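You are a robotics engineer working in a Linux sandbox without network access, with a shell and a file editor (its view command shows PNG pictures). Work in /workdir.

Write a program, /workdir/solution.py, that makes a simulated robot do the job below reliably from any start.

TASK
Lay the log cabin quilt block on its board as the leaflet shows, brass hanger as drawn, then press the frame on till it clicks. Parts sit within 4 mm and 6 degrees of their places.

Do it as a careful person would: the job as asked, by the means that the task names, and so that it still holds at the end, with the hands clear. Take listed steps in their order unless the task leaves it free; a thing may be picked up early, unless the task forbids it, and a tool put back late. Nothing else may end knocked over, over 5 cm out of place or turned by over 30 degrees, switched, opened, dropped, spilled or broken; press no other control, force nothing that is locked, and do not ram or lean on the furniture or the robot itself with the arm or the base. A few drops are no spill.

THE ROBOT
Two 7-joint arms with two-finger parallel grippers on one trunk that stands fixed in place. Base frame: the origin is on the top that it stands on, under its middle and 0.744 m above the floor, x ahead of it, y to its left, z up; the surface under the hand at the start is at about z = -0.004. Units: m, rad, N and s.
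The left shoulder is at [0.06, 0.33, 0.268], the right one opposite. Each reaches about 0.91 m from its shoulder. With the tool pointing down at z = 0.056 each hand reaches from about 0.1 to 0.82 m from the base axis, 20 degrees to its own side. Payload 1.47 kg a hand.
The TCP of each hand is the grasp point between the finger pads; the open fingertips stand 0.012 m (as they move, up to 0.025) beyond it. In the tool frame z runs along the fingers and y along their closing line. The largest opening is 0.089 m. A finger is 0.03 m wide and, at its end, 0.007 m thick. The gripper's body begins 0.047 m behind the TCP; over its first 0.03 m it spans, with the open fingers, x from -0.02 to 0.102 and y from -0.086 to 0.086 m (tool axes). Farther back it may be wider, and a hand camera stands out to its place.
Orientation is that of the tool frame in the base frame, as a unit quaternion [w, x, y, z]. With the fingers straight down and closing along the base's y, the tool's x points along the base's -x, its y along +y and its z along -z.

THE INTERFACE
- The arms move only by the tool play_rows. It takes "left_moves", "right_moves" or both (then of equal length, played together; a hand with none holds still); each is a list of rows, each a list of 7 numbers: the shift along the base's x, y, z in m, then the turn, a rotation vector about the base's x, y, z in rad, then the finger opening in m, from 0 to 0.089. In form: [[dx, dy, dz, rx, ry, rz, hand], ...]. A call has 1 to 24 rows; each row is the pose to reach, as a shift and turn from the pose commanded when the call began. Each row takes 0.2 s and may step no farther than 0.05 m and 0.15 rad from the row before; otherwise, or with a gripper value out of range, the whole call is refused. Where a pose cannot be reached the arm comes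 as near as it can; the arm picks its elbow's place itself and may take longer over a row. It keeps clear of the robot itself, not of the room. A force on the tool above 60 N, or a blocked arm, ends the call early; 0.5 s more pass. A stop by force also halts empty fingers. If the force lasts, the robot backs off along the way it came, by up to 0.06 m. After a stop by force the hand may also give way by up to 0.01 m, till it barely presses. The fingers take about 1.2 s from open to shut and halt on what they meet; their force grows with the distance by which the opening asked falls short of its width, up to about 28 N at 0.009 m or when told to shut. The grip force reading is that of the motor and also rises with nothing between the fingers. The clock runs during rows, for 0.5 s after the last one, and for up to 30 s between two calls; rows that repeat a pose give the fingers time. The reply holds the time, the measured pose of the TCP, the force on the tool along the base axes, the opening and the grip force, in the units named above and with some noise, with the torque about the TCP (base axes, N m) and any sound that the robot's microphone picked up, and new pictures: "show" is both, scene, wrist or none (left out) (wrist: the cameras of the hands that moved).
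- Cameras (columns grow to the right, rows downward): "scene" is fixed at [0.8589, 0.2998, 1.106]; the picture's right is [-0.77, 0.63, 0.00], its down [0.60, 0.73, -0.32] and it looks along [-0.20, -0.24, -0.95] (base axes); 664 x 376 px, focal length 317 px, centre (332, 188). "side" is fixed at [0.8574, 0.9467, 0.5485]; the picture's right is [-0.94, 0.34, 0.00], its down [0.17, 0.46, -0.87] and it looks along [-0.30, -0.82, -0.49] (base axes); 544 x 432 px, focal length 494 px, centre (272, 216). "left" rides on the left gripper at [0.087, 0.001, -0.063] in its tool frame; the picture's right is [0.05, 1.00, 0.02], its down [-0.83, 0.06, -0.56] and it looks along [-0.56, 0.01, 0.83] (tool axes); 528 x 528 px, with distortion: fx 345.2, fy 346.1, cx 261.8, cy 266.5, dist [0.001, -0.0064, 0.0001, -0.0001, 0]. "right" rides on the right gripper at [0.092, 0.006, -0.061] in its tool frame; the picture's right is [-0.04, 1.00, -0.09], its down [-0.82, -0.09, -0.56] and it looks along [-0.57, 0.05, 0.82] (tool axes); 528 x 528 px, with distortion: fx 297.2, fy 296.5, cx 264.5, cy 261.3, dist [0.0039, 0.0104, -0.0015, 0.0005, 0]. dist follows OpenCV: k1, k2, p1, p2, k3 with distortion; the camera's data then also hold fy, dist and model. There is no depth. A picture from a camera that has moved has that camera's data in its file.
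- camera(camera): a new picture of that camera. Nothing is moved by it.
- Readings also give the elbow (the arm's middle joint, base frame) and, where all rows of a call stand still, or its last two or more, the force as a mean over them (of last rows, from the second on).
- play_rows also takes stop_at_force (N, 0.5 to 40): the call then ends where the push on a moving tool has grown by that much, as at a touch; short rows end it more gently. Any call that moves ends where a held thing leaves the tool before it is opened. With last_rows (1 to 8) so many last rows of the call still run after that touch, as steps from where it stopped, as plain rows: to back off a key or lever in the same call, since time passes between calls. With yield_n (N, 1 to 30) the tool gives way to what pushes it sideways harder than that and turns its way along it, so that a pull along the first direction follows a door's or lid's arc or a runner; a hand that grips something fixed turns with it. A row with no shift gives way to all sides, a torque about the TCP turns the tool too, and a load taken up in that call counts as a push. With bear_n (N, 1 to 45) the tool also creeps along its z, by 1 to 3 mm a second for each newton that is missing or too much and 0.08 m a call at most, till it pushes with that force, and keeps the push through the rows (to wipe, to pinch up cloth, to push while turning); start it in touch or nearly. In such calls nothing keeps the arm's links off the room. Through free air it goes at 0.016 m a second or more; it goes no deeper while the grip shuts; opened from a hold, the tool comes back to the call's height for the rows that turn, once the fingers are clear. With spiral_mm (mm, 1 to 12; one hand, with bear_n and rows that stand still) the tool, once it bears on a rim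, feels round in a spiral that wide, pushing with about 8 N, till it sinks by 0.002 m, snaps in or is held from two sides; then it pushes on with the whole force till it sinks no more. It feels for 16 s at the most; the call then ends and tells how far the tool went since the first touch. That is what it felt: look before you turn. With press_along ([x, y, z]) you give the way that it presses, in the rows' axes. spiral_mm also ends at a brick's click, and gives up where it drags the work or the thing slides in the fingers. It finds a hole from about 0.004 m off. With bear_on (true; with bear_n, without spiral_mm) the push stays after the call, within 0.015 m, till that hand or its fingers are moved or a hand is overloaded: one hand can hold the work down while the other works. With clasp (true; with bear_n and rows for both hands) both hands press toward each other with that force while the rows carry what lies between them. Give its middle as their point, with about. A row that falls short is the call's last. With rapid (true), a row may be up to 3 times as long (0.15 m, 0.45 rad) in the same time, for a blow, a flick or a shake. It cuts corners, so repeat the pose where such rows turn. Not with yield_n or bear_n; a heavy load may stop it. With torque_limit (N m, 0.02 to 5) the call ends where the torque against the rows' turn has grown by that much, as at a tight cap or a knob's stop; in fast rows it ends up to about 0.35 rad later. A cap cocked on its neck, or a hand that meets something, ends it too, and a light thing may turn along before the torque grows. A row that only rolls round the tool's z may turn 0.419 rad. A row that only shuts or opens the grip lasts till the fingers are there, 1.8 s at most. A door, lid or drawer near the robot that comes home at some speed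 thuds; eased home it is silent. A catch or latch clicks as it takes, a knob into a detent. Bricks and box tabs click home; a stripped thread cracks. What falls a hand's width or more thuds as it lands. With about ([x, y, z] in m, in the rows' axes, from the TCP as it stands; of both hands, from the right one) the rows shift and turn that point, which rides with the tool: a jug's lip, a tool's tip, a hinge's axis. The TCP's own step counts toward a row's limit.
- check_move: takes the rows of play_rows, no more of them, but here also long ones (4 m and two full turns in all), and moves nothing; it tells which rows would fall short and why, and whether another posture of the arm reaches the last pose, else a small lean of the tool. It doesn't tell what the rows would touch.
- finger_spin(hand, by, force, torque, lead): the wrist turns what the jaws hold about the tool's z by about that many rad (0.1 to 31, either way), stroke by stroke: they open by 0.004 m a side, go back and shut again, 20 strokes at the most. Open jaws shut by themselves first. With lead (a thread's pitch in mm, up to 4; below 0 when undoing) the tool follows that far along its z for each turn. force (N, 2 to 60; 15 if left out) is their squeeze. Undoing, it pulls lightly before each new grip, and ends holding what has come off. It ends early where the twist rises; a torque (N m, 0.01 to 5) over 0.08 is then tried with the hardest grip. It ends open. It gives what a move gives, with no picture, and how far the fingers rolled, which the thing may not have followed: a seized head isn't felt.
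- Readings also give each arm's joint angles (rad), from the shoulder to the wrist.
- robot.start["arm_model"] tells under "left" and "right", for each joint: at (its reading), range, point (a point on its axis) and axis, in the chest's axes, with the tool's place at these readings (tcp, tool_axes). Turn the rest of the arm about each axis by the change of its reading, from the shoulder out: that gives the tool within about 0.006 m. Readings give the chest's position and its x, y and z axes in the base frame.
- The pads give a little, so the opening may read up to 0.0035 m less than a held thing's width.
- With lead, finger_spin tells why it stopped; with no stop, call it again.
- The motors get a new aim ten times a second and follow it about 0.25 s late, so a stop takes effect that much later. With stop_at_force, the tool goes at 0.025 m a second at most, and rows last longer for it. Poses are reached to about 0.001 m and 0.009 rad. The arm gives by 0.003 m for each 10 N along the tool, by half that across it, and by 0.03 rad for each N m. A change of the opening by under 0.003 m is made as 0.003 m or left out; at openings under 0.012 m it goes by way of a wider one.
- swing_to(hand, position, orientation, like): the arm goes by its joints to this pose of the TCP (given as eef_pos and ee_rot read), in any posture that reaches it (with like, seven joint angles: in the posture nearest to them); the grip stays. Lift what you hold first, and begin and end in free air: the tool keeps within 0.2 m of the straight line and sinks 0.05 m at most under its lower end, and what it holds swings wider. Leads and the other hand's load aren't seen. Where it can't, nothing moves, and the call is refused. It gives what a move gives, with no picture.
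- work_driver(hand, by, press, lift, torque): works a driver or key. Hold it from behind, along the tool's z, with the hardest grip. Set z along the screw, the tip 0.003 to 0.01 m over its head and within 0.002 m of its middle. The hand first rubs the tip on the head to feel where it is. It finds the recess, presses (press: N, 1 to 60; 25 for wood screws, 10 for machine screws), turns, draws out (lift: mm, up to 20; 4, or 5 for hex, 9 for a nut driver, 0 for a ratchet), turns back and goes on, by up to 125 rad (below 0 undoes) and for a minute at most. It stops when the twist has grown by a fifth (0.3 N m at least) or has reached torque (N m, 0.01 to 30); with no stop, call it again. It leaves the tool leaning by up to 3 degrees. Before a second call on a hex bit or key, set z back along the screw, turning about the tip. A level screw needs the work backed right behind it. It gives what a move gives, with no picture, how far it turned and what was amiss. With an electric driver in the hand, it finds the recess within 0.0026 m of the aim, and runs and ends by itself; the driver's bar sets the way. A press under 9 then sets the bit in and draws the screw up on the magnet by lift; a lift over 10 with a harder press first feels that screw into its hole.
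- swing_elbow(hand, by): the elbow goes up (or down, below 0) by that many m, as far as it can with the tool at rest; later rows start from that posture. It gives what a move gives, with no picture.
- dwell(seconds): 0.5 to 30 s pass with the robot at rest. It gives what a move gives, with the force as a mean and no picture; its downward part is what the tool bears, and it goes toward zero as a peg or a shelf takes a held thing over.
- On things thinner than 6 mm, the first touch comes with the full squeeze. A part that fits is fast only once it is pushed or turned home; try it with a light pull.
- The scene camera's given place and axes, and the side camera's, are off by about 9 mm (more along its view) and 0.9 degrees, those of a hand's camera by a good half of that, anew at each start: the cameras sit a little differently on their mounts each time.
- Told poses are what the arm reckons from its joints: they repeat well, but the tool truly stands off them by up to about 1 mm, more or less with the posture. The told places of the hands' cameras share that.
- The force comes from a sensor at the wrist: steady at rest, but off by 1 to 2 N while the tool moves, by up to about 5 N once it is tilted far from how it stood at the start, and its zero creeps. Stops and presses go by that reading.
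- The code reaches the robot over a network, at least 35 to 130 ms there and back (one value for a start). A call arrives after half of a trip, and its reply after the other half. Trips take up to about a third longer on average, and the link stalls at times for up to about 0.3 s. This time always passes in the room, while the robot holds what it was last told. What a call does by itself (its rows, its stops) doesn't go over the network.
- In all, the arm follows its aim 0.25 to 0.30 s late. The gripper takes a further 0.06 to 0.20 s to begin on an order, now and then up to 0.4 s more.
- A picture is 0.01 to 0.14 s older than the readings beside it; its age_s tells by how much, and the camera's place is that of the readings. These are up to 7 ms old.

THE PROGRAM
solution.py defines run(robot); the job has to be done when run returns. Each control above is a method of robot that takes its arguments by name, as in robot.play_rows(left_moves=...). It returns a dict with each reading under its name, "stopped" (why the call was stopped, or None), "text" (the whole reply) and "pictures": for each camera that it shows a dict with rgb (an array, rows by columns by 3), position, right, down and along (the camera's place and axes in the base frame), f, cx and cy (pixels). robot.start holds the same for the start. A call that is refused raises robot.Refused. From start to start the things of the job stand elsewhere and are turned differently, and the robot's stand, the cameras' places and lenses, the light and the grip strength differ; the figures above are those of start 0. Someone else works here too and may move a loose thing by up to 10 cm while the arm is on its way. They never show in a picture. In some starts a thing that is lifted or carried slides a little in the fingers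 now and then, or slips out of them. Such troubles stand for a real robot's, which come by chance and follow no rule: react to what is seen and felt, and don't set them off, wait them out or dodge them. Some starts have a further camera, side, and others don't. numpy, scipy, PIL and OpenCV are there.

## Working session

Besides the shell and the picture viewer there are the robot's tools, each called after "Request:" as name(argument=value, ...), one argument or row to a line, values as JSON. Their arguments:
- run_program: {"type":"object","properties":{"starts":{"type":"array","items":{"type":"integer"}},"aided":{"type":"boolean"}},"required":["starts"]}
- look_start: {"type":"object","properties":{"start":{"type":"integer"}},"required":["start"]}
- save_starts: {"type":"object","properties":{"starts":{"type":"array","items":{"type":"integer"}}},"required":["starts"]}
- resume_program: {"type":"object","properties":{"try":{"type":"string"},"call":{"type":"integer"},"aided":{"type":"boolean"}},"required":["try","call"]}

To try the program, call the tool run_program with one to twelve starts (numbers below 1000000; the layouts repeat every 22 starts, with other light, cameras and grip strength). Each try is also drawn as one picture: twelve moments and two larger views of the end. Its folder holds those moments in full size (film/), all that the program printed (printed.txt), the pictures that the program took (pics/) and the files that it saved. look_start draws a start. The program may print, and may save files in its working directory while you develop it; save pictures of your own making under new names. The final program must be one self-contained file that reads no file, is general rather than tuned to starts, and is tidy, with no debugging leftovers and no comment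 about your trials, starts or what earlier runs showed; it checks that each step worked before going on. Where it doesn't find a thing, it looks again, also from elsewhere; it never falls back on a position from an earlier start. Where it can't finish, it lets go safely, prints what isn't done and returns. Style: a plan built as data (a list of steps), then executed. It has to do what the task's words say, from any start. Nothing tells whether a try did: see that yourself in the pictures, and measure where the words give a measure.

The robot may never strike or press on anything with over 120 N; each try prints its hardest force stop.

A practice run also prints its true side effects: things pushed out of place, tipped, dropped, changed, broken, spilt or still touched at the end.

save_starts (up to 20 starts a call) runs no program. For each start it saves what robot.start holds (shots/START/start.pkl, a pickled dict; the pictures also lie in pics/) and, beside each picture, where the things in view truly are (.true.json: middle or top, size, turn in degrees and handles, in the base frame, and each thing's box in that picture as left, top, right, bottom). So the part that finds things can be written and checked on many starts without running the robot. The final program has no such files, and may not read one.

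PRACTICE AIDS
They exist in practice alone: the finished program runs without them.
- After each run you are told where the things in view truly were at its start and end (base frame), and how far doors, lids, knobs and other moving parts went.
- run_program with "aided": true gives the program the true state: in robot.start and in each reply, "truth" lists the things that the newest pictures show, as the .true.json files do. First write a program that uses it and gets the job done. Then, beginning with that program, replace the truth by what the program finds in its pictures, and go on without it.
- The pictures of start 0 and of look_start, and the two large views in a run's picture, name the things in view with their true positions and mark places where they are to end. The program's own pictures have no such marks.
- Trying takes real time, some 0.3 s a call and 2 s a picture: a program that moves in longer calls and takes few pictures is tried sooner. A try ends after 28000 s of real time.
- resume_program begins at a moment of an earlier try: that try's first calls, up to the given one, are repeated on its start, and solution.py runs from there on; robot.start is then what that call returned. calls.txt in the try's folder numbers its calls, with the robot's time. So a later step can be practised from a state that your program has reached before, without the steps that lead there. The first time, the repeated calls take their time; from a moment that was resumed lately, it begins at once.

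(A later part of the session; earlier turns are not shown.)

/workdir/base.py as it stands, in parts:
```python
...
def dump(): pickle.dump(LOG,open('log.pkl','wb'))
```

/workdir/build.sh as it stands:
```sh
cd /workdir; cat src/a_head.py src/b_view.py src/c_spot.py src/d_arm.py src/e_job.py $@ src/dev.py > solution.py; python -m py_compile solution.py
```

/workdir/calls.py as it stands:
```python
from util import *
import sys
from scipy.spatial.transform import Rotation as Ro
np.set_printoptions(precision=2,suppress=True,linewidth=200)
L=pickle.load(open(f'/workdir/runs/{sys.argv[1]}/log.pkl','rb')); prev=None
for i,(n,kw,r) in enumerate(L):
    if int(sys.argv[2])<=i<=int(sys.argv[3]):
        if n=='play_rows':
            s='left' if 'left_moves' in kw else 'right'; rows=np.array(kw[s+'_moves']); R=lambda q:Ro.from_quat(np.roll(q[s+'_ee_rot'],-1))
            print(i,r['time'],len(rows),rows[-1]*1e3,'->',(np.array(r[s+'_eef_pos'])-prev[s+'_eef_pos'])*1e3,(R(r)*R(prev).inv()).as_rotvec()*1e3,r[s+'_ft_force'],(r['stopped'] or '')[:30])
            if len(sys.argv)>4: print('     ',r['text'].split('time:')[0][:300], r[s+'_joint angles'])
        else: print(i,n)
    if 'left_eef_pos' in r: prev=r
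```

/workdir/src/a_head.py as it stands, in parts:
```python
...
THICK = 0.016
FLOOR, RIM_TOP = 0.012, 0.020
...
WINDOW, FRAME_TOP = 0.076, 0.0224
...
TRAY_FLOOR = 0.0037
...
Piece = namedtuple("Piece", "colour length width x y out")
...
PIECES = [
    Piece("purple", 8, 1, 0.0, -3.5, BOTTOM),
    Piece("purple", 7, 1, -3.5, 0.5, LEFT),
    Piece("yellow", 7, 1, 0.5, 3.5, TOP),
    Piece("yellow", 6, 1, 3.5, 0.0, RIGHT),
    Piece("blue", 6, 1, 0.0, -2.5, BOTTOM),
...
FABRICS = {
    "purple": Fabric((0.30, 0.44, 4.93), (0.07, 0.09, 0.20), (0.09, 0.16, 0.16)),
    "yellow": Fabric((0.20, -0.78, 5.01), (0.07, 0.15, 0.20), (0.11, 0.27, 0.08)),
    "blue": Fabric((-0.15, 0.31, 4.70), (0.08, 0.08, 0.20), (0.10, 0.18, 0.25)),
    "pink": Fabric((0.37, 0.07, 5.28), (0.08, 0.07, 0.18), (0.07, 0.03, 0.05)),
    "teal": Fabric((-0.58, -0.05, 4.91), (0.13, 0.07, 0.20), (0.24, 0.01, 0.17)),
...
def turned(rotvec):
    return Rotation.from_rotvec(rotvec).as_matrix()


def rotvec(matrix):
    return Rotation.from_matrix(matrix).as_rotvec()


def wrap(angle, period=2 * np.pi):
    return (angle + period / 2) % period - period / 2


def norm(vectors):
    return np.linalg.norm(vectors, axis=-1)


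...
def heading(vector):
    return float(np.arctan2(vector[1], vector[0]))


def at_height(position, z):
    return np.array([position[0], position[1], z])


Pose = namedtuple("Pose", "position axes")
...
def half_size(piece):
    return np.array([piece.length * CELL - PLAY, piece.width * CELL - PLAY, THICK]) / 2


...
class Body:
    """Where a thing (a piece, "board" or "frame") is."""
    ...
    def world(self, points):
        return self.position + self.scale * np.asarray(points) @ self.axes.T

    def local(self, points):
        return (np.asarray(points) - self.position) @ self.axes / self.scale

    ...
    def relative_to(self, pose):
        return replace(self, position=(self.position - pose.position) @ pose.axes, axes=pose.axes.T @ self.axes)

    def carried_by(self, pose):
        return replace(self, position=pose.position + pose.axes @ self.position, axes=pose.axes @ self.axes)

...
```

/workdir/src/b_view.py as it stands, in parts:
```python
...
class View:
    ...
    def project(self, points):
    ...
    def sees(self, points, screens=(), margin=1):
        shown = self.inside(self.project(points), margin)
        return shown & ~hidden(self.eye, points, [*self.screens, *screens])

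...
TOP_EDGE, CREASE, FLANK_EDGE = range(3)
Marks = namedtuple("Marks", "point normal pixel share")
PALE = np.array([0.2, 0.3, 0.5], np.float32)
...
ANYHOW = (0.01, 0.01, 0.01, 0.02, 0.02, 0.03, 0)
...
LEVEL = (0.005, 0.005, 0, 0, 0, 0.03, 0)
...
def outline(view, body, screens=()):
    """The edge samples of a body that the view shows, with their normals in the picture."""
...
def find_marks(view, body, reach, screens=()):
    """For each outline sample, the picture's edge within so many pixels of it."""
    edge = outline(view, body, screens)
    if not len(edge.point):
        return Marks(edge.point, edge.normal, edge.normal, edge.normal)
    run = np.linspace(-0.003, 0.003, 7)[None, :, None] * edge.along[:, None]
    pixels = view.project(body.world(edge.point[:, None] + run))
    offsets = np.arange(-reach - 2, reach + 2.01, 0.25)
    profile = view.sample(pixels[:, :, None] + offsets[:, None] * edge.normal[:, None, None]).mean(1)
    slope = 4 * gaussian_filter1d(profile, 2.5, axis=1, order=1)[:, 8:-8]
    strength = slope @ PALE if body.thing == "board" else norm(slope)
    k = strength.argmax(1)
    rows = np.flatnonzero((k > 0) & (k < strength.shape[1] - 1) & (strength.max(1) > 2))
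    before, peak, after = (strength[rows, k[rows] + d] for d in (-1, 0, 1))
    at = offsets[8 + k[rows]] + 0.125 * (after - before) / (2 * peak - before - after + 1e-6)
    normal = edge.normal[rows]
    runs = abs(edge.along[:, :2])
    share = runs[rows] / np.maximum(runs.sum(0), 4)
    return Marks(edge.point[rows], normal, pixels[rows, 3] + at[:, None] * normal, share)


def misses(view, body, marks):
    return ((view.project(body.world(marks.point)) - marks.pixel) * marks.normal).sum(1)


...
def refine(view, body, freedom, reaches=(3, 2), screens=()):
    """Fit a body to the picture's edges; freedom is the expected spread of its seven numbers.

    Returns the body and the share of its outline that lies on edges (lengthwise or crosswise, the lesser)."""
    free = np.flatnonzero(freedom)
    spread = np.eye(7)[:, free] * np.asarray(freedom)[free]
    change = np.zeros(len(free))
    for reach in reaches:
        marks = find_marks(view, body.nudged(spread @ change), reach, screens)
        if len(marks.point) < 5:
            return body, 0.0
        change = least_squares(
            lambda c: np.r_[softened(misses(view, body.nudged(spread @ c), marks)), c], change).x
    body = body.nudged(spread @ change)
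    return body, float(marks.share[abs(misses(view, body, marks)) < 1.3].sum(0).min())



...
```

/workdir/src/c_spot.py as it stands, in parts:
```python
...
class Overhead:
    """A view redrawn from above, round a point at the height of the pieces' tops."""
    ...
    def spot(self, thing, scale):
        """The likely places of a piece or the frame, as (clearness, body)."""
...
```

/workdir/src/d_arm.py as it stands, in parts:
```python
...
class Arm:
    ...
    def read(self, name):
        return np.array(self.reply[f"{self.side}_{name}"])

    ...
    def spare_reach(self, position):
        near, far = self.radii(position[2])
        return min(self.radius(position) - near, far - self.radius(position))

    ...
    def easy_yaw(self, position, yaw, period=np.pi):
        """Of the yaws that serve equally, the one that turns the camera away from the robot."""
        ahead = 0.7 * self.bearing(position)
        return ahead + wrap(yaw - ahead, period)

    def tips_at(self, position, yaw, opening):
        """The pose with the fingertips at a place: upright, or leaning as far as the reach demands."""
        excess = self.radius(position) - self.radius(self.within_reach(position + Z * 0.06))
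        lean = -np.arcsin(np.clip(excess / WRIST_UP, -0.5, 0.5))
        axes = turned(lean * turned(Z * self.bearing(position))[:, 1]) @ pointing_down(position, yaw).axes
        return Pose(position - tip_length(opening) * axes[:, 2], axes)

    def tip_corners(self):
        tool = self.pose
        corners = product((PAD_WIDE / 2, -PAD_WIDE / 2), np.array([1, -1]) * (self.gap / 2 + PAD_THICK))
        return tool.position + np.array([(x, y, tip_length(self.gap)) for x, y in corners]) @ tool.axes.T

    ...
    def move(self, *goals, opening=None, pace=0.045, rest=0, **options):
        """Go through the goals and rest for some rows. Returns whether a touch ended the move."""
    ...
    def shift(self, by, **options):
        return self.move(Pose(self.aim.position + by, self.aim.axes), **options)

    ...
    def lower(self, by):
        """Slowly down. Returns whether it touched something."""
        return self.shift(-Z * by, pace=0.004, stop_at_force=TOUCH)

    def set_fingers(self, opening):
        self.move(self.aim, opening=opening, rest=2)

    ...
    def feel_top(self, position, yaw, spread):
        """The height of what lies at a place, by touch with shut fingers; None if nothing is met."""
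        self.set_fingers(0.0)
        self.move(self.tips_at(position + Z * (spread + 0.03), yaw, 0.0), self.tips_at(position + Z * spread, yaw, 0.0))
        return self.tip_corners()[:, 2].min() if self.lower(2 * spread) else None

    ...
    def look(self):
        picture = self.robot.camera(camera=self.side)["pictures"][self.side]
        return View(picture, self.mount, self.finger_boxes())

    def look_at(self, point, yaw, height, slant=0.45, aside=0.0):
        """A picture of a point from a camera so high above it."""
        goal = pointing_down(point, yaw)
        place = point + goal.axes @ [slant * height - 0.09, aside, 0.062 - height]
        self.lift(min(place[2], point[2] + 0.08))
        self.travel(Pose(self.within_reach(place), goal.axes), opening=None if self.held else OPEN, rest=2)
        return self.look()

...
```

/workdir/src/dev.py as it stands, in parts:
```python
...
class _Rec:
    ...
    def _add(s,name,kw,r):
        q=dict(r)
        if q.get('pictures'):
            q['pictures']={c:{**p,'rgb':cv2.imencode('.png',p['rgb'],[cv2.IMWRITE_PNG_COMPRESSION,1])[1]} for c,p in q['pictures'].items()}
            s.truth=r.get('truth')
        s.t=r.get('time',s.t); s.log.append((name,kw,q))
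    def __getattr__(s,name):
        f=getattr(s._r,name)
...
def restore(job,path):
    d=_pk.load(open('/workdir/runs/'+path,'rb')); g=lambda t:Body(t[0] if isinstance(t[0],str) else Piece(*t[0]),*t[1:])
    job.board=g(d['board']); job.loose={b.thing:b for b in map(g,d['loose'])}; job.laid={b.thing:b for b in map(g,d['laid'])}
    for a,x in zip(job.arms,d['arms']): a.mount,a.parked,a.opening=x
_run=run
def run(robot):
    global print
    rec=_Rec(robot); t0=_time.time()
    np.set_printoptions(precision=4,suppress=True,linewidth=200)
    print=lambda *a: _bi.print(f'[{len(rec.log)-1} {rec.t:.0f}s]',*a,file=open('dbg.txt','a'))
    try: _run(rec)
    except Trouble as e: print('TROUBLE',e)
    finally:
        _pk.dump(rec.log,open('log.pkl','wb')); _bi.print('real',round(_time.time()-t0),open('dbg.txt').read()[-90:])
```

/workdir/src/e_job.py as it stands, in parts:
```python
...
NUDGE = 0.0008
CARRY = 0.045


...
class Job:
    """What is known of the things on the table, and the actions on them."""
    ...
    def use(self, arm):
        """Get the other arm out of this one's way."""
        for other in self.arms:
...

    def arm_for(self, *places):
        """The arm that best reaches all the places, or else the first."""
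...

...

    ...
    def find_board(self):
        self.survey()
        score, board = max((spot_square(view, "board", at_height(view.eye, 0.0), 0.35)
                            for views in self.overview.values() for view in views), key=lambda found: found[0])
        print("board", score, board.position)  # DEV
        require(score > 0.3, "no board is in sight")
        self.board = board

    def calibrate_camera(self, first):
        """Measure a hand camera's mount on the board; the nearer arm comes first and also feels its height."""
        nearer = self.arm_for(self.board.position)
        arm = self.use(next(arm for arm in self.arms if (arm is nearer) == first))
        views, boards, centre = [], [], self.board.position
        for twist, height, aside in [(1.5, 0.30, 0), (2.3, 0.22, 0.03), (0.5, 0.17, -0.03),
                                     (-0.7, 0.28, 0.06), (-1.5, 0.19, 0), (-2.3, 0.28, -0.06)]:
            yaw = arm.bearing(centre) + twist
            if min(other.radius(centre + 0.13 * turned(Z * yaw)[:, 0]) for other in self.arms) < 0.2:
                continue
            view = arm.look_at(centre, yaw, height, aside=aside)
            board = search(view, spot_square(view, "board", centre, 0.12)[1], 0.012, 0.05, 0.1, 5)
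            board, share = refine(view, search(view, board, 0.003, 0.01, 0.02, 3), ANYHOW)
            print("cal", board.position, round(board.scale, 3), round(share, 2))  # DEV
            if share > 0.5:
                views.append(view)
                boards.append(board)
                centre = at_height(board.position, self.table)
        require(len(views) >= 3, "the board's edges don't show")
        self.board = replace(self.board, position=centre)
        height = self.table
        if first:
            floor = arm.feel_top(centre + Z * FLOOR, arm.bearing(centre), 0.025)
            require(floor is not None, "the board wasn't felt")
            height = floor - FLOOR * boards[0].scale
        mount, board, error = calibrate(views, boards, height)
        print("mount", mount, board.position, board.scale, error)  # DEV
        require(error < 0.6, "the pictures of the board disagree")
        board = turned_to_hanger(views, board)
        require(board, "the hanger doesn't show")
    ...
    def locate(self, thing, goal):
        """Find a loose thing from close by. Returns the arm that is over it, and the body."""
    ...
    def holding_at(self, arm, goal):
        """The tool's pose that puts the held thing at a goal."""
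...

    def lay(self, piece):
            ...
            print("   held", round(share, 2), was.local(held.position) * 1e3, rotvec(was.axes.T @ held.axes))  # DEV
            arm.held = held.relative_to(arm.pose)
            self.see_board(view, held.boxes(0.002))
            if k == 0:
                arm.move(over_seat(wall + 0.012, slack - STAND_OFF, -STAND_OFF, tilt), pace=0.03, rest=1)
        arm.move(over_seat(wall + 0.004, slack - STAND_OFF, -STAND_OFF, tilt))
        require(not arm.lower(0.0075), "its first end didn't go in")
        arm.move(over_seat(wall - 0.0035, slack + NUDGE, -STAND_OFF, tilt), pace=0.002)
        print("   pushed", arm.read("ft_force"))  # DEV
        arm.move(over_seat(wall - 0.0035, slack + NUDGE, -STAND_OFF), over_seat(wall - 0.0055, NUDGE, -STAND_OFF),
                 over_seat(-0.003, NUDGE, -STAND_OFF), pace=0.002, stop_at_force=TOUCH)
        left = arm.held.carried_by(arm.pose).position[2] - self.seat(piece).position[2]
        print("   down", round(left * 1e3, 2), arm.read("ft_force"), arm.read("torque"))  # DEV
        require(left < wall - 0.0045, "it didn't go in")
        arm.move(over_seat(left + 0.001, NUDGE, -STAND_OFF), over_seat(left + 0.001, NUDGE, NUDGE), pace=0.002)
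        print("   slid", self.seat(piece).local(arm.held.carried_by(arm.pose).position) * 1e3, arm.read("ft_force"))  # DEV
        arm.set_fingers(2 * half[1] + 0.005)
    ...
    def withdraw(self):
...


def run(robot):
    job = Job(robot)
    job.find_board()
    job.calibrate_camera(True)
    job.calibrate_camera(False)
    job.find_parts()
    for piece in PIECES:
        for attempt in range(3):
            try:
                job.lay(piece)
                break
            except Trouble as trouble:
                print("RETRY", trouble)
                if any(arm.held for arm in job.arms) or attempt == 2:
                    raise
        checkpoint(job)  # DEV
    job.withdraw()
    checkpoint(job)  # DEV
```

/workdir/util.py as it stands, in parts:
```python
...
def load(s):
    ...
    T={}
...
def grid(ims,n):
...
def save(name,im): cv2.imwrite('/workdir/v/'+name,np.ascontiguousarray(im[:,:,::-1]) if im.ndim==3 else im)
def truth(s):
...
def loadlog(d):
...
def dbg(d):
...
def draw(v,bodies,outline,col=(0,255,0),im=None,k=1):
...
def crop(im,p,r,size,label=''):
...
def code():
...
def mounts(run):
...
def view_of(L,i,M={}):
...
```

Request:
run_program(
  starts=[0,7,4],
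  aided=true,
)

```text
start 0: the program ran to its end; ended at 352 s after 219 calls; force stops 0; side effects: block is still touched; picture: runs/010_start0/film.png
truly, at the start (base frame, m): hearth square middle [0.629, -0.373, 0.009], turned 26.0 degrees; quilt strip middle [0.536, 0.537, 0.005], turned -121.0 degrees; quilt strip middle [0.636, 0.264, 0.008], turned 119.0 degrees; quilt strip middle [0.522, -0.21, 0.009], turned -82.0 degrees; quilt strip middle [0.683, -0.257, 0.009], turned -101.0 degrees; quilt strip middle [0.457, -0.383, 0.009], turned 87.0 degrees; quilt strip middle [0.695, -0.376, 0.009], turned -68.0 degrees; quilt strip middle [0.447, -0.23, 0.009], turned 99.0 degrees; quilt strip middle [0.523, -0.334, 0.009], turned -88.0 degrees; quilt strip middle [0.633, 0.384, 0.008], turned -83.0 degrees; quilt strip middle [0.628, -0.253, 0.009], turned -88.0 degrees; quilt strip middle [0.587, 0.298, 0.008], turned -97.0 degrees; quilt strip middle [0.562, -0.308, 0.009], turned -91.0 degrees; block frame middle [0.444, 0.367, 0.012], turned -94.0 degrees; backing board middle [0.501, 0.002, 0.007], turned 93.0 degrees; leaflet middle [0.25, -0.281, 0.129], turned 99.0 degrees
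truly, at the end (base frame, m): hearth square middle [0.629, -0.373, 0.009], turned 26.0 degrees; quilt strip middle [0.536, 0.537, 0.005], turned -121.0 degrees; quilt strip middle [0.636, 0.264, 0.008], turned 119.0 degrees; quilt strip middle [0.523, -0.21, 0.009], turned -82.0 degrees; quilt strip middle [0.683, -0.257, 0.009], turned -101.0 degrees; quilt strip middle [0.457, -0.383, 0.009], turned 87.0 degrees; quilt strip middle [0.695, -0.376, 0.009], turned -68.0 degrees; quilt strip middle [0.447, -0.23, 0.009], turned 99.0 degrees; quilt strip middle [0.565, 0.008, 0.037], turned 94.0 degrees; quilt strip middle [0.509, 0.076, 0.017], turned 4.0 degrees; quilt strip middle [0.439, 0.006, 0.017], turned -86.0 degrees; quilt strip middle [0.509, -0.074, 0.017], turned -176.0 degrees; quilt strip middle [0.589, 0.007, 0.017], turned -86.0 degrees; block frame middle [0.444, 0.367, 0.012], turned -94.0 degrees; backing board middle [0.502, 0.0, 0.007], turned 94.0 degrees; strip tray middle [0.578, -0.305, 0.002], turned 90.0 degrees
real 419 [219 352s] RETRY its first end didn't go in
[219 352s] TROUBLE its first end didn't go in

start 7: the program ran to its end; ended at 152 s after 85 calls; force stops 0; side effects: block is still touched; picture: runs/010_start7/film.png
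truly, at the start (base frame, m): hearth square middle [0.603, -0.382, 0.012], turned 99.0 degrees; quilt strip middle [0.586, 0.43, 0.012], turned 136.0 degrees; quilt strip middle [0.501, -0.196, 0.012], turned -93.0 degrees; quilt strip middle [0.625, 0.345, 0.012], turned 61.0 degrees; quilt strip middle [0.46, -0.337, 0.012], turned -99.0 degrees; quilt strip middle [0.68, -0.246, 0.012], turned -101.0 degrees; quilt strip middle [0.45, -0.213, 0.012], turned -88.0 degrees; quilt strip middle [0.672, -0.366, 0.012], turned 87.0 degrees; quilt strip middle [0.626, 0.504, 0.008], turned 180.0 degrees; quilt strip middle [0.511, -0.329, 0.012], turned -92.0 degrees; quilt strip middle [0.578, 0.319, 0.012], turned 87.0 degrees; quilt strip middle [0.607, -0.257, 0.012], turned -99.0 degrees; quilt strip middle [0.561, -0.318, 0.012], turned -98.0 degrees; block frame middle [0.443, 0.337, 0.015], turned -88.0 degrees; strip tray middle [0.561, -0.293, 0.005], turned 84.0 degrees; backing board middle [0.578, -0.014, 0.01], turned 151.0 degrees
truly, at the end (base frame, m): hearth square middle [0.603, -0.382, 0.012], turned 99.0 degrees; quilt strip middle [0.586, 0.43, 0.012], turned 136.0 degrees; quilt strip middle [0.502, -0.196, 0.012], turned -93.0 degrees; quilt strip middle [0.625, 0.345, 0.012], turned 61.0 degrees; quilt strip middle [0.46, -0.337, 0.012], turned -99.0 degrees; quilt strip middle [0.68, -0.246, 0.012], turned -101.0 degrees; quilt strip middle [0.45, -0.213, 0.012], turned -88.0 degrees; quilt strip middle [0.672, -0.366, 0.012], turned 87.0 degrees; quilt strip middle [0.626, 0.504, 0.008], turned 180.0 degrees; quilt strip middle [0.511, -0.329, 0.012], turned -92.0 degrees; quilt strip middle [0.578, 0.319, 0.012], turned 87.0 degrees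; quilt strip middle [0.607, -0.257, 0.012], turned -99.0 degrees; quilt strip middle [0.561, -0.318, 0.012], turned -98.0 degrees; block frame middle [0.443, 0.337, 0.015], turned -88.0 degrees; strip tray middle [0.561, -0.293, 0.005], turned 84.0 degrees; leaflet middle [0.256, -0.254, 0.132], turned 92.0 degrees
real 171 the fingers met something beside it
[85 152s] TROUBLE the fingers met something beside it

start 4: the program ran to its end; ended at 772 s after 505 calls; force stops 0; side effects: none; picture: runs/010_start4/film.png
truly, at the start (base frame, m): hearth square middle [0.614, -0.399, 0.008], turned 162.0 degrees; quilt strip middle [0.593, 0.54, 0.004], turned -170.0 degrees; quilt strip middle [0.521, -0.214, 0.008], turned 119.0 degrees; quilt strip middle [0.651, 0.257, 0.008], turned 77.0 degrees; quilt strip middle [0.449, -0.381, 0.008], turned -63.0 degrees; quilt strip middle [0.682, -0.257, 0.008], turned -126.0 degrees; quilt strip middle [0.456, -0.229, 0.008], turned 103.0 degrees; quilt strip middle [0.672, -0.389, 0.008], turned -111.0 degrees; quilt strip middle [0.508, -0.333, 0.008], turned 77.0 degrees; quilt strip middle [0.624, 0.414, 0.008], turned -96.0 degrees; quilt strip middle [0.617, -0.277, 0.008], turned -99.0 degrees; quilt strip middle [0.571, 0.321, 0.008], turned -97.0 degrees; quilt strip middle [0.569, -0.28, 0.008], turned -90.0 degrees; block frame middle [0.449, 0.341, 0.011], turned -96.0 degrees; leaflet middle [0.235, -0.33, 0.129], turned 99.0 degrees; backing board middle [0.514, 0.033, 0.006], turned 55.0 degrees
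truly, at the end (base frame, m): hearth square middle [0.521, 0.024, 0.016], turned -125.0 degrees; quilt strip middle [0.538, 0.049, 0.016], turned 146.0 degrees; quilt strip middle [0.502, 0.05, 0.016], turned -124.0 degrees; quilt strip middle [0.496, 0.005, 0.016], turned -34.0 degrees; quilt strip middle [0.546, 0.007, 0.016], turned 56.0 degrees; quilt strip middle [0.549, 0.065, 0.016], turned 146.0 degrees; quilt strip middle [0.486, 0.06, 0.016], turned -124.0 degrees; quilt strip middle [0.486, -0.011, 0.016], turned 146.0 degrees; quilt strip middle [0.562, -0.003, 0.016], turned 56.0 degrees; quilt strip middle [0.559, 0.081, 0.016], turned 146.0 degrees; quilt strip middle [0.469, 0.07, 0.016], turned -124.0 degrees; quilt strip middle [0.475, -0.027, 0.016], turned 146.0 degrees; quilt strip middle [0.578, -0.013, 0.016], turned -124.0 degrees; block frame middle [0.449, 0.341, 0.011], turned -96.0 degrees; yellow t-shirt middle [0.189, 0.467, 0.028], its own corners (two of the hem, then the upper outer ends) [[0.267, 0.48, -0.002], [0.196, 0.464, -0.002], [0.13, 0.56, -0.003], [0.251, 0.396, -0.003]], the middle of its top edge [0.103, 0.48, 0.001], 20% lying open
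real 956 503 767s]    fabric 3.2 2.4
[503 767s]    laid 0.5 [-0.3156 -0.0577  0.    ] -0.0177 True
```

```bash
cd /workdir && sed -n '/LAY yellow 6/,$p' runs/010_start0/dbg.txt | grep -v fabric| cut -c1-100; sed -n '/LAY/,$p' runs/010_start7/dbg.txt | cut -c1-100; python calls.py 010_start7 62 70; grep -E "laid|down" runs/010_start4/dbg.txt | cut -c11-60 | paste - -;  grep -E "held|hover" runs/010_start4/dbg.txt | awk '{printf "%s ",$4}'; echo;  grep -E "  board" runs/010_start4/dbg.txt | awk '{printf "%s ",$4}'
```

```text
[140 231s] LAY yellow 6 x 1 piece
[145 241s]    close left 0.97 [0.633  0.3838 0.007 ] [-0.0027  0.0012  0.0013]
[148 247s]    top 1.2 3.93
[151 249s]    hover 0.5 [-0.0928 -0.0769  0.    ] 0.0022
[154 253s]    gap 0.0208 0.020679582531655947 [-0.0524 -0.4343 25.0641]
[157 258s]    held 0.95 [ 0.872  -0.7033 -0.4516] [-0.     -0.004   0.0015]
[157 258s]    board 0.98 [-0.6186 -0.4463] 0.0042
[159 260s]    held 0.89 [-0.3281  0.5041 -0.4812] [ 0.      0.0013 -0.0009]
[159 260s]    board 0.73 [-0.3238 -0.0204] -0.0029
[162 263s]    pushed [ 1.4 -0.4  1. ]
[163 266s]    down -0.62 [-0.5  0.4  1.2] [-0.01  0.06  0.  ]
[164 268s]    slid [ 0.6333 -0.5908  0.1725] [-0.4 -0.6 -0.2]
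[169 273s]    board 0.99 [-0.5799  0.7872] 0.0051
[169 273s]    laid 0.74 [-0.0091  0.2719  0.    ] 0.0014 True
[169 273s] LAY blue 6 x 1 piece
[174 284s]    close right 0.46 [ 0.5229 -0.3306  0.0095] [-0.0004  0.0029  0.0036]
[178 292s]    close right 0.42 [ 0.5231 -0.3306  0.0101] [0.0008 0.0029 0.0045]
[202 329s]    close right 0.88 [ 0.5231 -0.3301  0.0043] [0.0001 0.0022 0.    ]
[205 335s]    top 4.43 4.4
[208 337s]    hover 0.78 [-0.0336 -0.5278  0.    ] -0.0019
[211 341s]    gap 0.0208 0.020679582531655947 [ 0.2343  0.0536 25.3904]
[215 349s]    held 0.67 [-0.1634  0.1274  0.4785] [-0.      0.0213  0.0055]
[215 349s]    board 1.0 [ 0.4605 -0.0176] -0.0039
[217 350s]    held 0.83 [-0.2172  0.1419 -0.8405] [ 0.     -0.0243 -0.002 ]
[217 350s]    board 1.0 [-0.0372  0.1282] 0.0007
[219 352s] RETRY its first end didn't go in
[219 352s] TROUBLE its first end didn't go in
[52 88s] LAY purple 8 x 1 piece
[57 116s]    close right 1.0 [ 0.5571 -0.315   0.0123] [-0.0038 -0.0016  0.0068]
[60 122s]    top -0.89 3.14
[63 125s]    hover 0.44 [-0.2557  0.7527  0.    ] -0.0035
[63 125s]    fabric 1.8 1.9
[65 127s] RETRY the fingers met something beside it
[65 127s] LAY purple 8 x 1 piece
[68 130s]    close right 0.99 [ 0.5563 -0.3149  0.0121] [-0.0008  0.0001 -0.0002]
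[71 136s]    top -0.69 3.19
[74 138s]    hover 0.39 [-0.2536  0.2267  0.    ] -0.0133
[74 138s] RETRY it isn't under the fingers
[74 138s] LAY purple 8 x 1 piece
[77 141s]    close right 1.0 [ 0.5557 -0.3146  0.0124] [-0.0006  0.0003  0.0003]
[80 147s]    top -1.01 3.14
[83 149s]    hover 0.44 [-0.3666 -0.3408  0.    ] -0.0036
[83 149s]    fabric 1.9 2.0
[85 152s] RETRY the fingers met something beside it
[85 152s] TROUBLE the fingers met something beside it
62 125.1 3 [ 0.    0.    0.    0.    0.    0.   26.52] -> [ 0.   0.  -0.2] [0. 0. 0.] [-0.1, 0.2, 0.2] 
63 camera
64 126.2 2 [-0.34 -0.52 -0.75 -0.    0.   -3.46 26.52] -> [-0.4 -0.9 -1.2] [ 0.01  0.01 -8.47] [0.2, 0.1, 0.2] 
65 127.4 3 [  0.     0.   -11.5    0.     0.     0.    26.52] -> [ 0.2 -0.1 -4.7] [-1.51 -1.31 -0.  ] [0.3, 0.3, 0.2] stopped in row 3 (right hand):
66 128.4 2 [ 0.    0.   49.09  0.    0.    0.   26.52] -> [ 0.  -0.3 49.2] [ 1.31 -1.51  2.82] [-0.1, 0.4, 0.0] 
67 129.8 4 [ 1.91 10.55 58.    0.    0.    3.46 89.  ] -> [ 2.  10.9 58.3] [1.69 4.13 5.65] [-0.2, 0.4, 0.0] 
68 camera
69 132.9 3 [0. 0. 0. 0. 0. 0. 0.] -> [ 0.   0.1 -0.1] [0. 0. 0.] [-0.3, 0.3, -0.1] 
70 134.1 3 [ -2.15  -9.83 -95.48   0.     0.    16.11   0.  ] -> [ -2.   -9.6 -95.3] [ 1.5  1.3 11.3] [0.0, 0.1, 0.0] 
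   down 1.17 [ 0.  -0.1  0.5] [-0.01  0.06  0.  ]	   laid 0.67 [-0.396   0.4211  0.    ] 0.0005 True
    down 0.99 [-0.2  0.5  0.7] [-0.02  0.01  0.01]	    laid 0.75 [-0.4369  0.5668  0.    ] 0.0002 Tru
    down 6.16 [ 0.5  0.2 -0.5] [-0.03  0.08  0.  ]	    laid 0.54 [-0.3445 -0.9447  0.    ] 0.0076 Tru
    down 1.21 [-0.3  0.1  0.5] [ 0.01 -0.01  0.01]	    laid 0.67 [0.8457 0.0159 0.    ] -0.0015 True
    down 8.89 [0.4 0.3 0.5] [-0.01  0.1   0.  ]	    laid 0.33 [-0.2529 -0.2264  0.    ] 0.0006 Tru
    down 9.11 [1.2 0.4 0.3] [-0.03  0.13  0.  ]	    laid 0.28 [-0.9321  0.5096  0.    ] -0.0007 Tr
    down 8.2 [ 1.2  0.4 -0.4] [-0.05  0.16  0.  ]	    laid 0.92 [ 0.8902 -1.157   0.    ] 0.0071 Tru
    down 7.47 [ 0.5 -0.1 -0.7] [0.01 0.11 0.  ]	    laid 0.85 [-0.6224  0.1738  0.    ] -0.0012 Tr
    down 8.5 [0.9 1.1 0.3] [-0.01  0.1   0.  ]	    laid 0.5 [-0.4125  0.9068  0.    ] -0.0104 Tru
    down 7.42 [-0.1 -0.1  0.3] [ 0.   -0.04  0.  ]	    laid 0.5 [1.4957 0.7867 0.    ] 0.0186 True
    down 8.14 [ 0.8 -0.5 -0.3] [0.04 0.15 0.  ]	    laid 0.59 [ 1.568  -0.7891  0.    ] 0.0289 Tru
    down 8.0 [ 0.3 -0.1  0.6] [0.01 0.03 0.  ]	    laid 0.9 [-0.5988  0.3653  0.    ] -0.0044 Tru
    down 9.36 [ 0.9 -0.1 -0.5] [0.02 0.14 0.  ]	    laid 0.5 [-0.3156 -0.0577  0.    ] -0.0177 Tru
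0.67 0.67 0.61 0.72 0.83 0.78 0.94 0.72 0.72 0.83 0.87 0.93 1.0 0.87 0.94 0.72 0.83 0.83 0.89 0.83 0.83 0.95 0.67 0.88 0.61 0.89 0.78 0.83 0.72 0.78 0.61 0.67 0.72 0.72 0.72 0.86 0.0 0.43 0.81 0.0 0.0 
0.82 0.71 0.9 0.6 0.78 0.99 0.96 0.86 0.84 0.49 0.75 1.0 1.0 0.91 0.9 0.97 0.78 1.0 1.0 1.0 0.91 1.0 1.0 1.0 0.97 0.89 0.86 0.59 1.0 0.8 0.91 0.88 0.92 0.61 1.0 1.0 1.0 0.94 0.89 
```

```bash
cd /workdir && head -17 runs/010_start7/dbg.txt | cut -c1-140; python - <<'EOF'
s=open('/workdir/src/dev.py').read()
s=s.replace("    global print\n","    global print, refine\n").replace("    try: _run(rec)","""    fits=[]; _refine=refine
    def refine(view,body,*a,**k):
        b,q=_refine(view,body,*a,**k); fits.append((view.picture.get('call'),b.thing if isinstance(b.thing,str) else tuple(b.thing),b.position,b.axes,b.scale,q,body.position,body.axes)); return b,q
    try: _run(rec)""").replace("        _pk.dump(rec.log","        _pk.dump(fits,open('fits.pkl','wb')); _pk.dump(rec.log").replace("            s.truth=r.get('truth')\n","            s.truth=r.get('truth')\n            for p in r['pictures'].values(): p['call']=len(s.log)\n")
open('/workdir/src/dev.py','w').write(s)
from util import *
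exec(code())
run='010_start0'; L=loadlog(run); M=mounts(run); ims=[]
b=Body(PIECES[4],np.array([.523,-.334,.0088]),turned(Z*np.radians(92)),1.055)
for i in(174,208):
    v=view_of(L,i,M); ims.append(draw(v,[b],outline))
ims.append(view_of(L,217).picture['rgb'])
run='010_start4'; L=loadlog(run); M=mounts(run)
I=[i for i,t in dbg(run) if 'held' in t]; J=[i for i,t in dbg(run) if 'laid' in t]
ims+=[view_of(L,i).picture['rgb'] for i in(I[-4],I[-1],J[-1])]
save('a.png',grid(ims,3))
EOF
```

```text
[22 37s] board 1.0546889305114746 [0.5827 0.0028 0.    ]
[26 46s] cal [ 0.5812 -0.0064  0.0006] 1.04 0.83
[28 48s] cal [ 0.5852 -0.0081  0.0004] 1.04 0.88
[30 52s] cal [ 0.5794 -0.0024 -0.0004] 1.04 0.85
[32 56s] cal [0.5824 0.0018 0.0008] 1.04 0.91
[34 58s] cal [0.5866 0.0012 0.    ] 1.04 0.81
[36 60s] cal [ 0.5885 -0.0027  0.0005] 1.04 0.95
[39 70s] mount [-0.0006  0.0002  0.0087 -0.     -0.004  -0.0045] [ 0.5842 -0.0031 -0.0001] 1.0483438151301796 0.21877262207920975
[39 70s] hanger [0.0211 0.28   0.0146 0.0149]
[42 74s] cal [ 0.5841 -0.0031 -0.0008] 1.05 0.84
[44 76s] cal [ 0.5841 -0.0032 -0.0004] 1.05 0.84
[46 80s] cal [ 0.5838 -0.0031 -0.0003] 1.05 0.89
[48 83s] cal [ 0.5846 -0.0029 -0.0008] 1.05 0.89
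[50 86s] cal [ 0.5844 -0.0027  0.0001] 1.05 0.81
[52 88s] cal [ 0.5845 -0.0029 -0.0006] 1.05 0.91
[52 88s] mount [-0.0034  0.0016  0.0062 -0.0003 -0.005  -0.0042] [ 0.5842 -0.003  -0.0001] 1.0470460149052547 0.19567332690892425
[52 88s] hanger [0.0204 0.2758 0.0153 0.0156]
```

View /workdir/v/a.png

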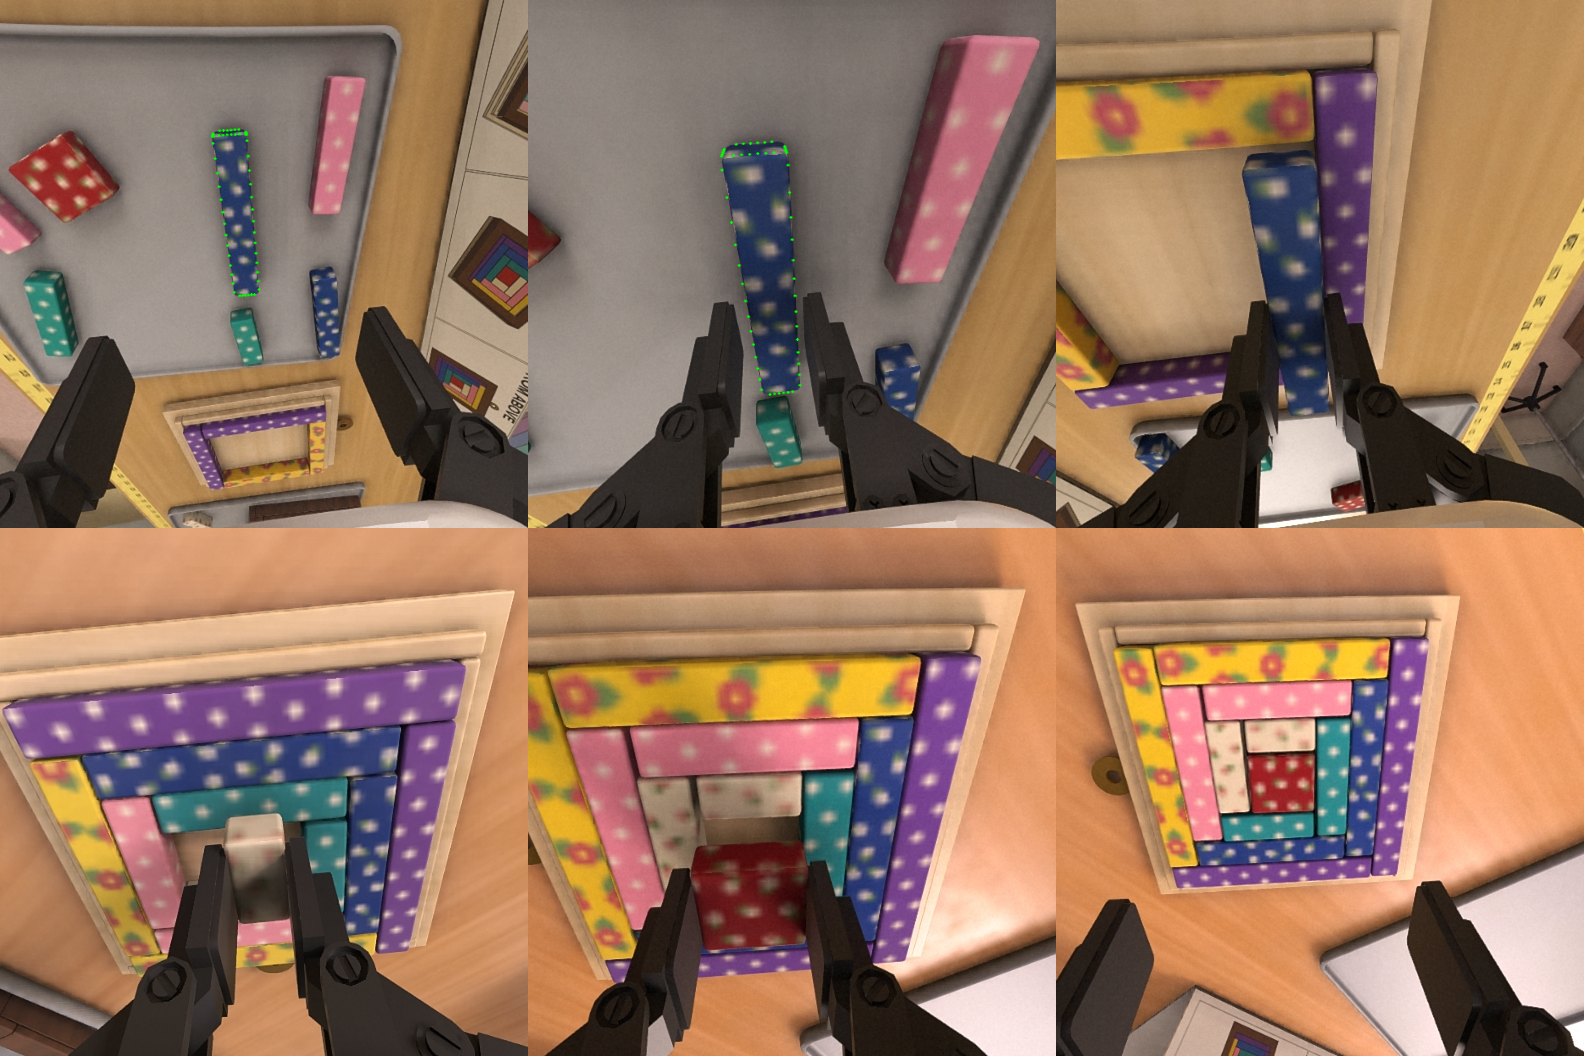

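```bash
cd /workdir && python - <<'EOF'
s=open('src/b_view.py').read()
old=s[s.index('    strength = slope @ PALE if'):s.index("    before, peak, after")]
s=s.replace(old,'''    by_light = (edge.kind == CREASE) | (body.thing == "board")
    strength = np.where(by_light[:, None], slope @ PALE, norm(slope))
    peaks = np.pad((strength[:, 1:-1] >= np.maximum(strength[:, :-2], strength[:, 2:])) * strength[:, 1:-1],
                   ((0, 0), (1, 1)))
    # A print has edges too, so a silhouette is the outermost of the strong ones.
    k = np.where(by_light, peaks.argmax(1), (peaks > 0.5 * peaks.max(1, keepdims=True)).argmax(1))
    rows = np.flatnonzero(peaks.max(1) > 2)
''')
old=s[s.index("    runs = abs("):s.index("def misses")]
s=s.replace(old,"    return Marks(edge.point[rows], normal, pixels[rows, 3] + at[:, None] * normal, rows, edge)\n\n\n")
s=s.replace('"point normal pixel share"','"point normal pixel rows outline"').replace("edge.normal, edge.normal, edge.normal)","edge.normal, edge.normal, edge.kind, edge)")
s=s.replace("    return body, float(marks.share[abs(misses(view, body, marks)) < 1.3].sum(0).min())","""    runs = abs(marks.outline.along[:, :2])
    hits = runs[marks.rows[abs(misses(view, body, marks)) < 1.3]]
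    return body, float(min((hits.sum(0) + 0.1) / (runs.sum(0) + 0.1)))""")
open('src/b_view.py','w').write(s)
s=open('src/e_job.py').read()
s=s.replace("""        self.board = board

    def calibrate_camera(self, first):""","""        self.board = board
        self.arms.sort(key=lambda arm: -arm.spare_reach(board.position))

    def calibrate_camera(self, which):""").replace("""        nearer = self.arm_for(self.board.position)
        arm = self.use(next(arm for arm in self.arms if (arm is nearer) == first))
""","        arm = self.use(self.arms[which])\n").replace("        if first:","        if which == NEARER:").replace("camera(True)","camera(NEARER)").replace("camera(False)","camera(FARTHER)").replace("CARRY = 0.045","CARRY = 0.045\nNEARER, FARTHER = 0, 1")
open('src/e_job.py','w').write(s)
EOF
cat > t_close.py <<'EOF'
from util import *
import sys,time
exec(code())
R=[];C=[]
for run in sys.argv[1:]:
    run=run.split('/')[-1]; L=loadlog(run); M=mounts(run); D=dbg(run)
    m=[t for i,t in D if t.startswith('mount')][-1]; sc=float(m.split(']')[2].split()[0]); z=float(m.split(']')[1].split()[-1])
    for i,t in D:
        if not t.strip().startswith('close') or L[i][1]['camera'] not in M: continue
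        v=view_of(L,i,M); T=[t for t in L[i][2]['truth'] if t['name'] in('hearth square','quilt strip')]; P0=truth(int(run.split('start')[1])%22)[0]
        for p,t0 in zip(PIECES,P0):
            t=[t for t in T if norm(np.subtract(t['centre'],t0['centre'])[:2])<.004]
            if not t: continue
            c=np.array(t[0]['centre']); tb=Body(p,c,turned(Z*np.radians(t[0]['yaw'])),sc)
            if norm((c-v.eye)[:2])/(v.eye-c)[2]>.75 or not v.sees(tb.world(np.array([[1,0,1],[-1,0,1]])*half_size(p)),margin=15).all(): continue
            f=sorted(Overhead(v,at_height(c,z+TRAY_FLOOR+THICK*sc),.13).spot(p,sc),key=lambda f:-f[0]); s,b=f[0] if f else (-9,tb); e=tb.local(b.position)*1e3
            bad=max([s for s,b in f if norm(b.position-c)>.02],default=0); R.append((PIECES.index(p),s,bad,*e))
            if s<.8 or abs(e[:2]).max()>2 or bad>.6: C.append(crop(draw(v,[b],outline,k=2),v.project(b.position)*2,200,260,f"{run} {i} {s:.2f} {bad:.1f} {e.round(1)}"))
R=np.array(R); np.set_printoptions(precision=2)
for k in FABRICS:
    g=R[[PIECES[int(i)].colour==k for i in R[:,0]]]
    if len(g): print(k,len(g),'clear',np.percentile(g[:,1],[0,10,50]),'bad',g[:,2].max().round(2),'rms',np.sqrt((g[:,3:]**2).mean(0)),'max',abs(g[:,3:]).max(0))
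if C: save('a.png',grid(C[:18],6))
print(len(C))
EOF
python t_close.py runs/009* runs/010_start{0,4}; ls runs/010_start4/ck* | tail -3
cat > src/x_frame.py <<'EOF'

def run(robot):
    job=Job(robot); restore(job,'010_start4/ck505.pkl'); s=job.scale
    arm,fr=job.locate('frame',job.board.position)
    cands=[replace(fr,axes=fr.axes@turned(Z*k*np.pi/2)) for k in range(4)]
    fr=min(cands,key=lambda f:abs(wrap(f.yaw-0)))
    for side in (1,):
        grip=fr.world([0,side*.088,FRAME_TOP]); yaw=fr.yaw
        top=arm.feel_top(grip,yaw,.01); print('top',top-grip[2],top-job.table)
        fr=replace(fr,position=at_height(fr.position,top-FRAME_TOP*s))
        arm.shift(Z*.005); arm.set_fingers(.032); v=arm.look(); f2,q=refine(v,fr,LEVEL,(6,3,2)); print('hover',q,fr.local(f2.position),f2.yaw-fr.yaw); fr=f2
        arm.move(arm.tips_at(fr.world([0,side*.088,FRAME_TOP])+Z*.004,fr.yaw,.032)); print(arm.lower(.004+.009)); arm.set_fingers(0.012); print('gap',arm.gap)
        arm.held=fr.relative_to(arm.pose); arm.shift(Z*.045,pace=.015,rest=1)
        v=arm.look(); w=arm.held.carried_by(arm.pose); f2,q=refine(v,w,(.002,.001,.0005,.03,.01,.005,0),(6,3,2)); print('held',q,w.local(f2.position),rotvec(w.axes.T@f2.axes)); arm.held=f2.relative_to(arm.pose)
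        goal=lambda h:job.holding_at(arm,Pose(job.board.position+Z*h,turned(Z*(fr.yaw+wrap(job.board.yaw-fr.yaw,np.pi/2)))))
        arm.move(goal(.045),pace=.02,rest=1)
        v=arm.look(); w=arm.held.carried_by(arm.pose); f2,q=refine(v,w,(.002,.001,.0005,.03,.01,.005,0),(6,3,2)); print('held',q,w.local(f2.position),rotvec(w.axes.T@f2.axes)); arm.held=f2.relative_to(arm.pose)
        arm.move(goal(.033),rest=1); print(arm.lower(.025),job.board.local(arm.held.carried_by(arm.pose).position),arm.read('torque'))
        v=arm.look()
        arm.set_fingers(.032); arm.held=None; arm.shift(Z*.03,pace=.015)
        fr=replace(job.board,thing='frame',position=job.board.position+Z*.016)
        v=arm.look_at(job.board.position,arm.yaw,.22); f2,q=refine(v,fr,ANYHOW,(6,3,2)); print('on',q,job.board.local(f2.position),rotvec(job.board.axes.T@f2.axes))
        for k in range(2):
          for n in (X,Y,-X,-Y):
            p=job.board.world(n*.088+Z*(FLOOR+FRAME_TOP)); y=arm.easy_yaw(p,heading(job.board.axes@n)+np.pi/2)
            top=arm.feel_top(p,y,.015); print('side',n,(top-p[2])*1e3)
            if k==0:
              for F in(10,25,44):
                arm.move(arm.aim,rest=4,bear_n=F); print(F,(arm.tip_corners()[:,2].mean()-p[2])*1e3,arm.read('ft_force'),arm.clicked,arm.reply['text'].split('time:')[0][:200])
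            arm.shift(Z*.02)
        arm.look_at(job.board.position,arm.yaw,.22)
    job.withdraw()
EOF
sh build.sh src/x_frame.py
```

```text
purple 10 clear [0.99 0.99 1.  ] bad 0.0 rms [0.45 0.43 0.64] max [0.64 0.7  1.05]
yellow 8 clear [0.95 0.96 0.99] bad 0.0 rms [0.63 0.27 1.03] max [1.56 0.55 2.18]
blue 13 clear [0.35 0.38 0.78] bad 0.42 rms [2.38 0.22 1.59] max [3.69 0.56 2.55]
pink 9 clear [1. 1. 1.] bad 0.0 rms [0.49 0.62 1.47] max [0.85 1.06 2.2 ]
teal 9 clear [0.99 1.   1.  ] bad 0.0 rms [0.96 0.69 1.67] max [2.75 0.94 3.78]
cream 9 clear [0.92 0.93 1.  ] bad 0.03 rms [0.82 0.61 2.06] max [1.41 1.07 2.87]
red 6 clear [0.41 0.69 0.99] bad 0.13 rms [1.21 2.04 1.34] max [1.35 4.24 2.05]
11
runs/010_start4/ck503.pkl
runs/010_start4/ck505.pkl
runs/010_start4/ck83.pkl
```

Request:
resume_program(
  try="010_start4",
  call=505,
  aided=true,
)

```text
start 4: the program ran to its end; ended at 825 s after 29 calls; force stops 0; side effects: none; picture: runs/011_start4/film.png
truly, at the start (base frame, m): hearth square middle [0.614, -0.399, 0.008], turned 162.0 degrees; quilt strip middle [0.593, 0.54, 0.004], turned -170.0 degrees; quilt strip middle [0.521, -0.214, 0.008], turned 119.0 degrees; quilt strip middle [0.651, 0.257, 0.008], turned 77.0 degrees; quilt strip middle [0.449, -0.381, 0.008], turned -63.0 degrees; quilt strip middle [0.682, -0.257, 0.008], turned -126.0 degrees; quilt strip middle [0.456, -0.229, 0.008], turned 103.0 degrees; quilt strip middle [0.672, -0.389, 0.008], turned -111.0 degrees; quilt strip middle [0.508, -0.333, 0.008], turned 77.0 degrees; quilt strip middle [0.624, 0.414, 0.008], turned -96.0 degrees; quilt strip middle [0.617, -0.277, 0.008], turned -99.0 degrees; quilt strip middle [0.571, 0.321, 0.008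], turned -97.0 degrees; quilt strip middle [0.569, -0.28, 0.008], turned -90.0 degrees; block frame middle [0.449, 0.341, 0.011], turned -96.0 degrees; leaflet middle [0.235, -0.33, 0.129], turned 99.0 degrees; backing board middle [0.514, 0.033, 0.006], turned 55.0 degrees
truly, at the end (base frame, m): hearth square middle [0.521, 0.024, 0.016], turned -125.0 degrees; quilt strip middle [0.538, 0.049, 0.016], turned 146.0 degrees; quilt strip middle [0.502, 0.05, 0.016], turned -124.0 degrees; quilt strip middle [0.496, 0.005, 0.016], turned -34.0 degrees; quilt strip middle [0.546, 0.007, 0.016], turned 56.0 degrees; quilt strip middle [0.549, 0.065, 0.016], turned 146.0 degrees; quilt strip middle [0.486, 0.06, 0.016], turned -124.0 degrees; quilt strip middle [0.486, -0.011, 0.016], turned 146.0 degrees; quilt strip middle [0.562, -0.003, 0.016], turned 56.0 degrees; quilt strip middle [0.559, 0.081, 0.016], turned 146.0 degrees; quilt strip middle [0.469, 0.07, 0.016], turned -124.0 degrees; quilt strip middle [0.475, -0.027, 0.016], turned 146.0 degrees; quilt strip middle [0.578, -0.013, 0.016], turned -124.0 degrees; block frame middle [0.449, 0.341, 0.011], turned -96.0 degrees; frame tray middle [0.499, 0.349, 0.002], turned 90.0 degrees; yellow t-shirt middle [0.189, 0.467, 0.028], its own corners (two of the hem, then the upper outer ends) [[0.267, 0.48, -0.002], [0.196, 0.464, -0.002], [0.13, 0.56, -0.003], [0.251, 0.396, -0.003]], the middle of its top edge [0.103, 0.48, 0.001], 20% lying open
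real 51 23 [0.452  0.3716 0.0015] [0.0035 0.0313 0.0002]
[29 824s] TROUBLE the frame wasn't found
```

```bash
cd /workdir && cat runs/011_start4/dbg.txt; grep frame runs/010_start4/dbg.txt; cat > fits.py <<'EOF'
"usage: fits.py run[:mountrun] i j k ... [run2 ...]  -> v/b.png"
from util import *
import sys
exec(code()); ims=[]
for a in sys.argv[1:]:
    if 'start' in a:
        run=a.split(':')[0]; L=loadlog(run); M=mounts(a.split(':')[-1]); F=pickle.load(open(f'runs/{run}/fits.pkl','rb')); continue
    i=int(a); v=view_of(L,i,M)
    B=[Body(f[1] if isinstance(f[1],str) else Piece(*f[1]),*f[2:5]) for f in F if f[0]==i]
    im=draw(v,B,outline); cv2.putText(im,f'{run} {i}',(2,520),0,.5,(255,255,255),1); ims.append(im)
save('b.png',grid(ims,min(3,len(ims))))
EOF
python fits.py 011_start4:010_start4 $(grep close runs/011_start4/dbg.txt | head -3 | cut -d' ' -f1 | tr -d '[')
```

```text
[29 824s]    close left 0.23 [0.452  0.3716 0.0015] [0.0035 0.0313 0.0002]
[29 824s] TROUBLE the frame wasn't found
[55 97s] frame 0.58 [0.5164 0.0555 0.0046]
```

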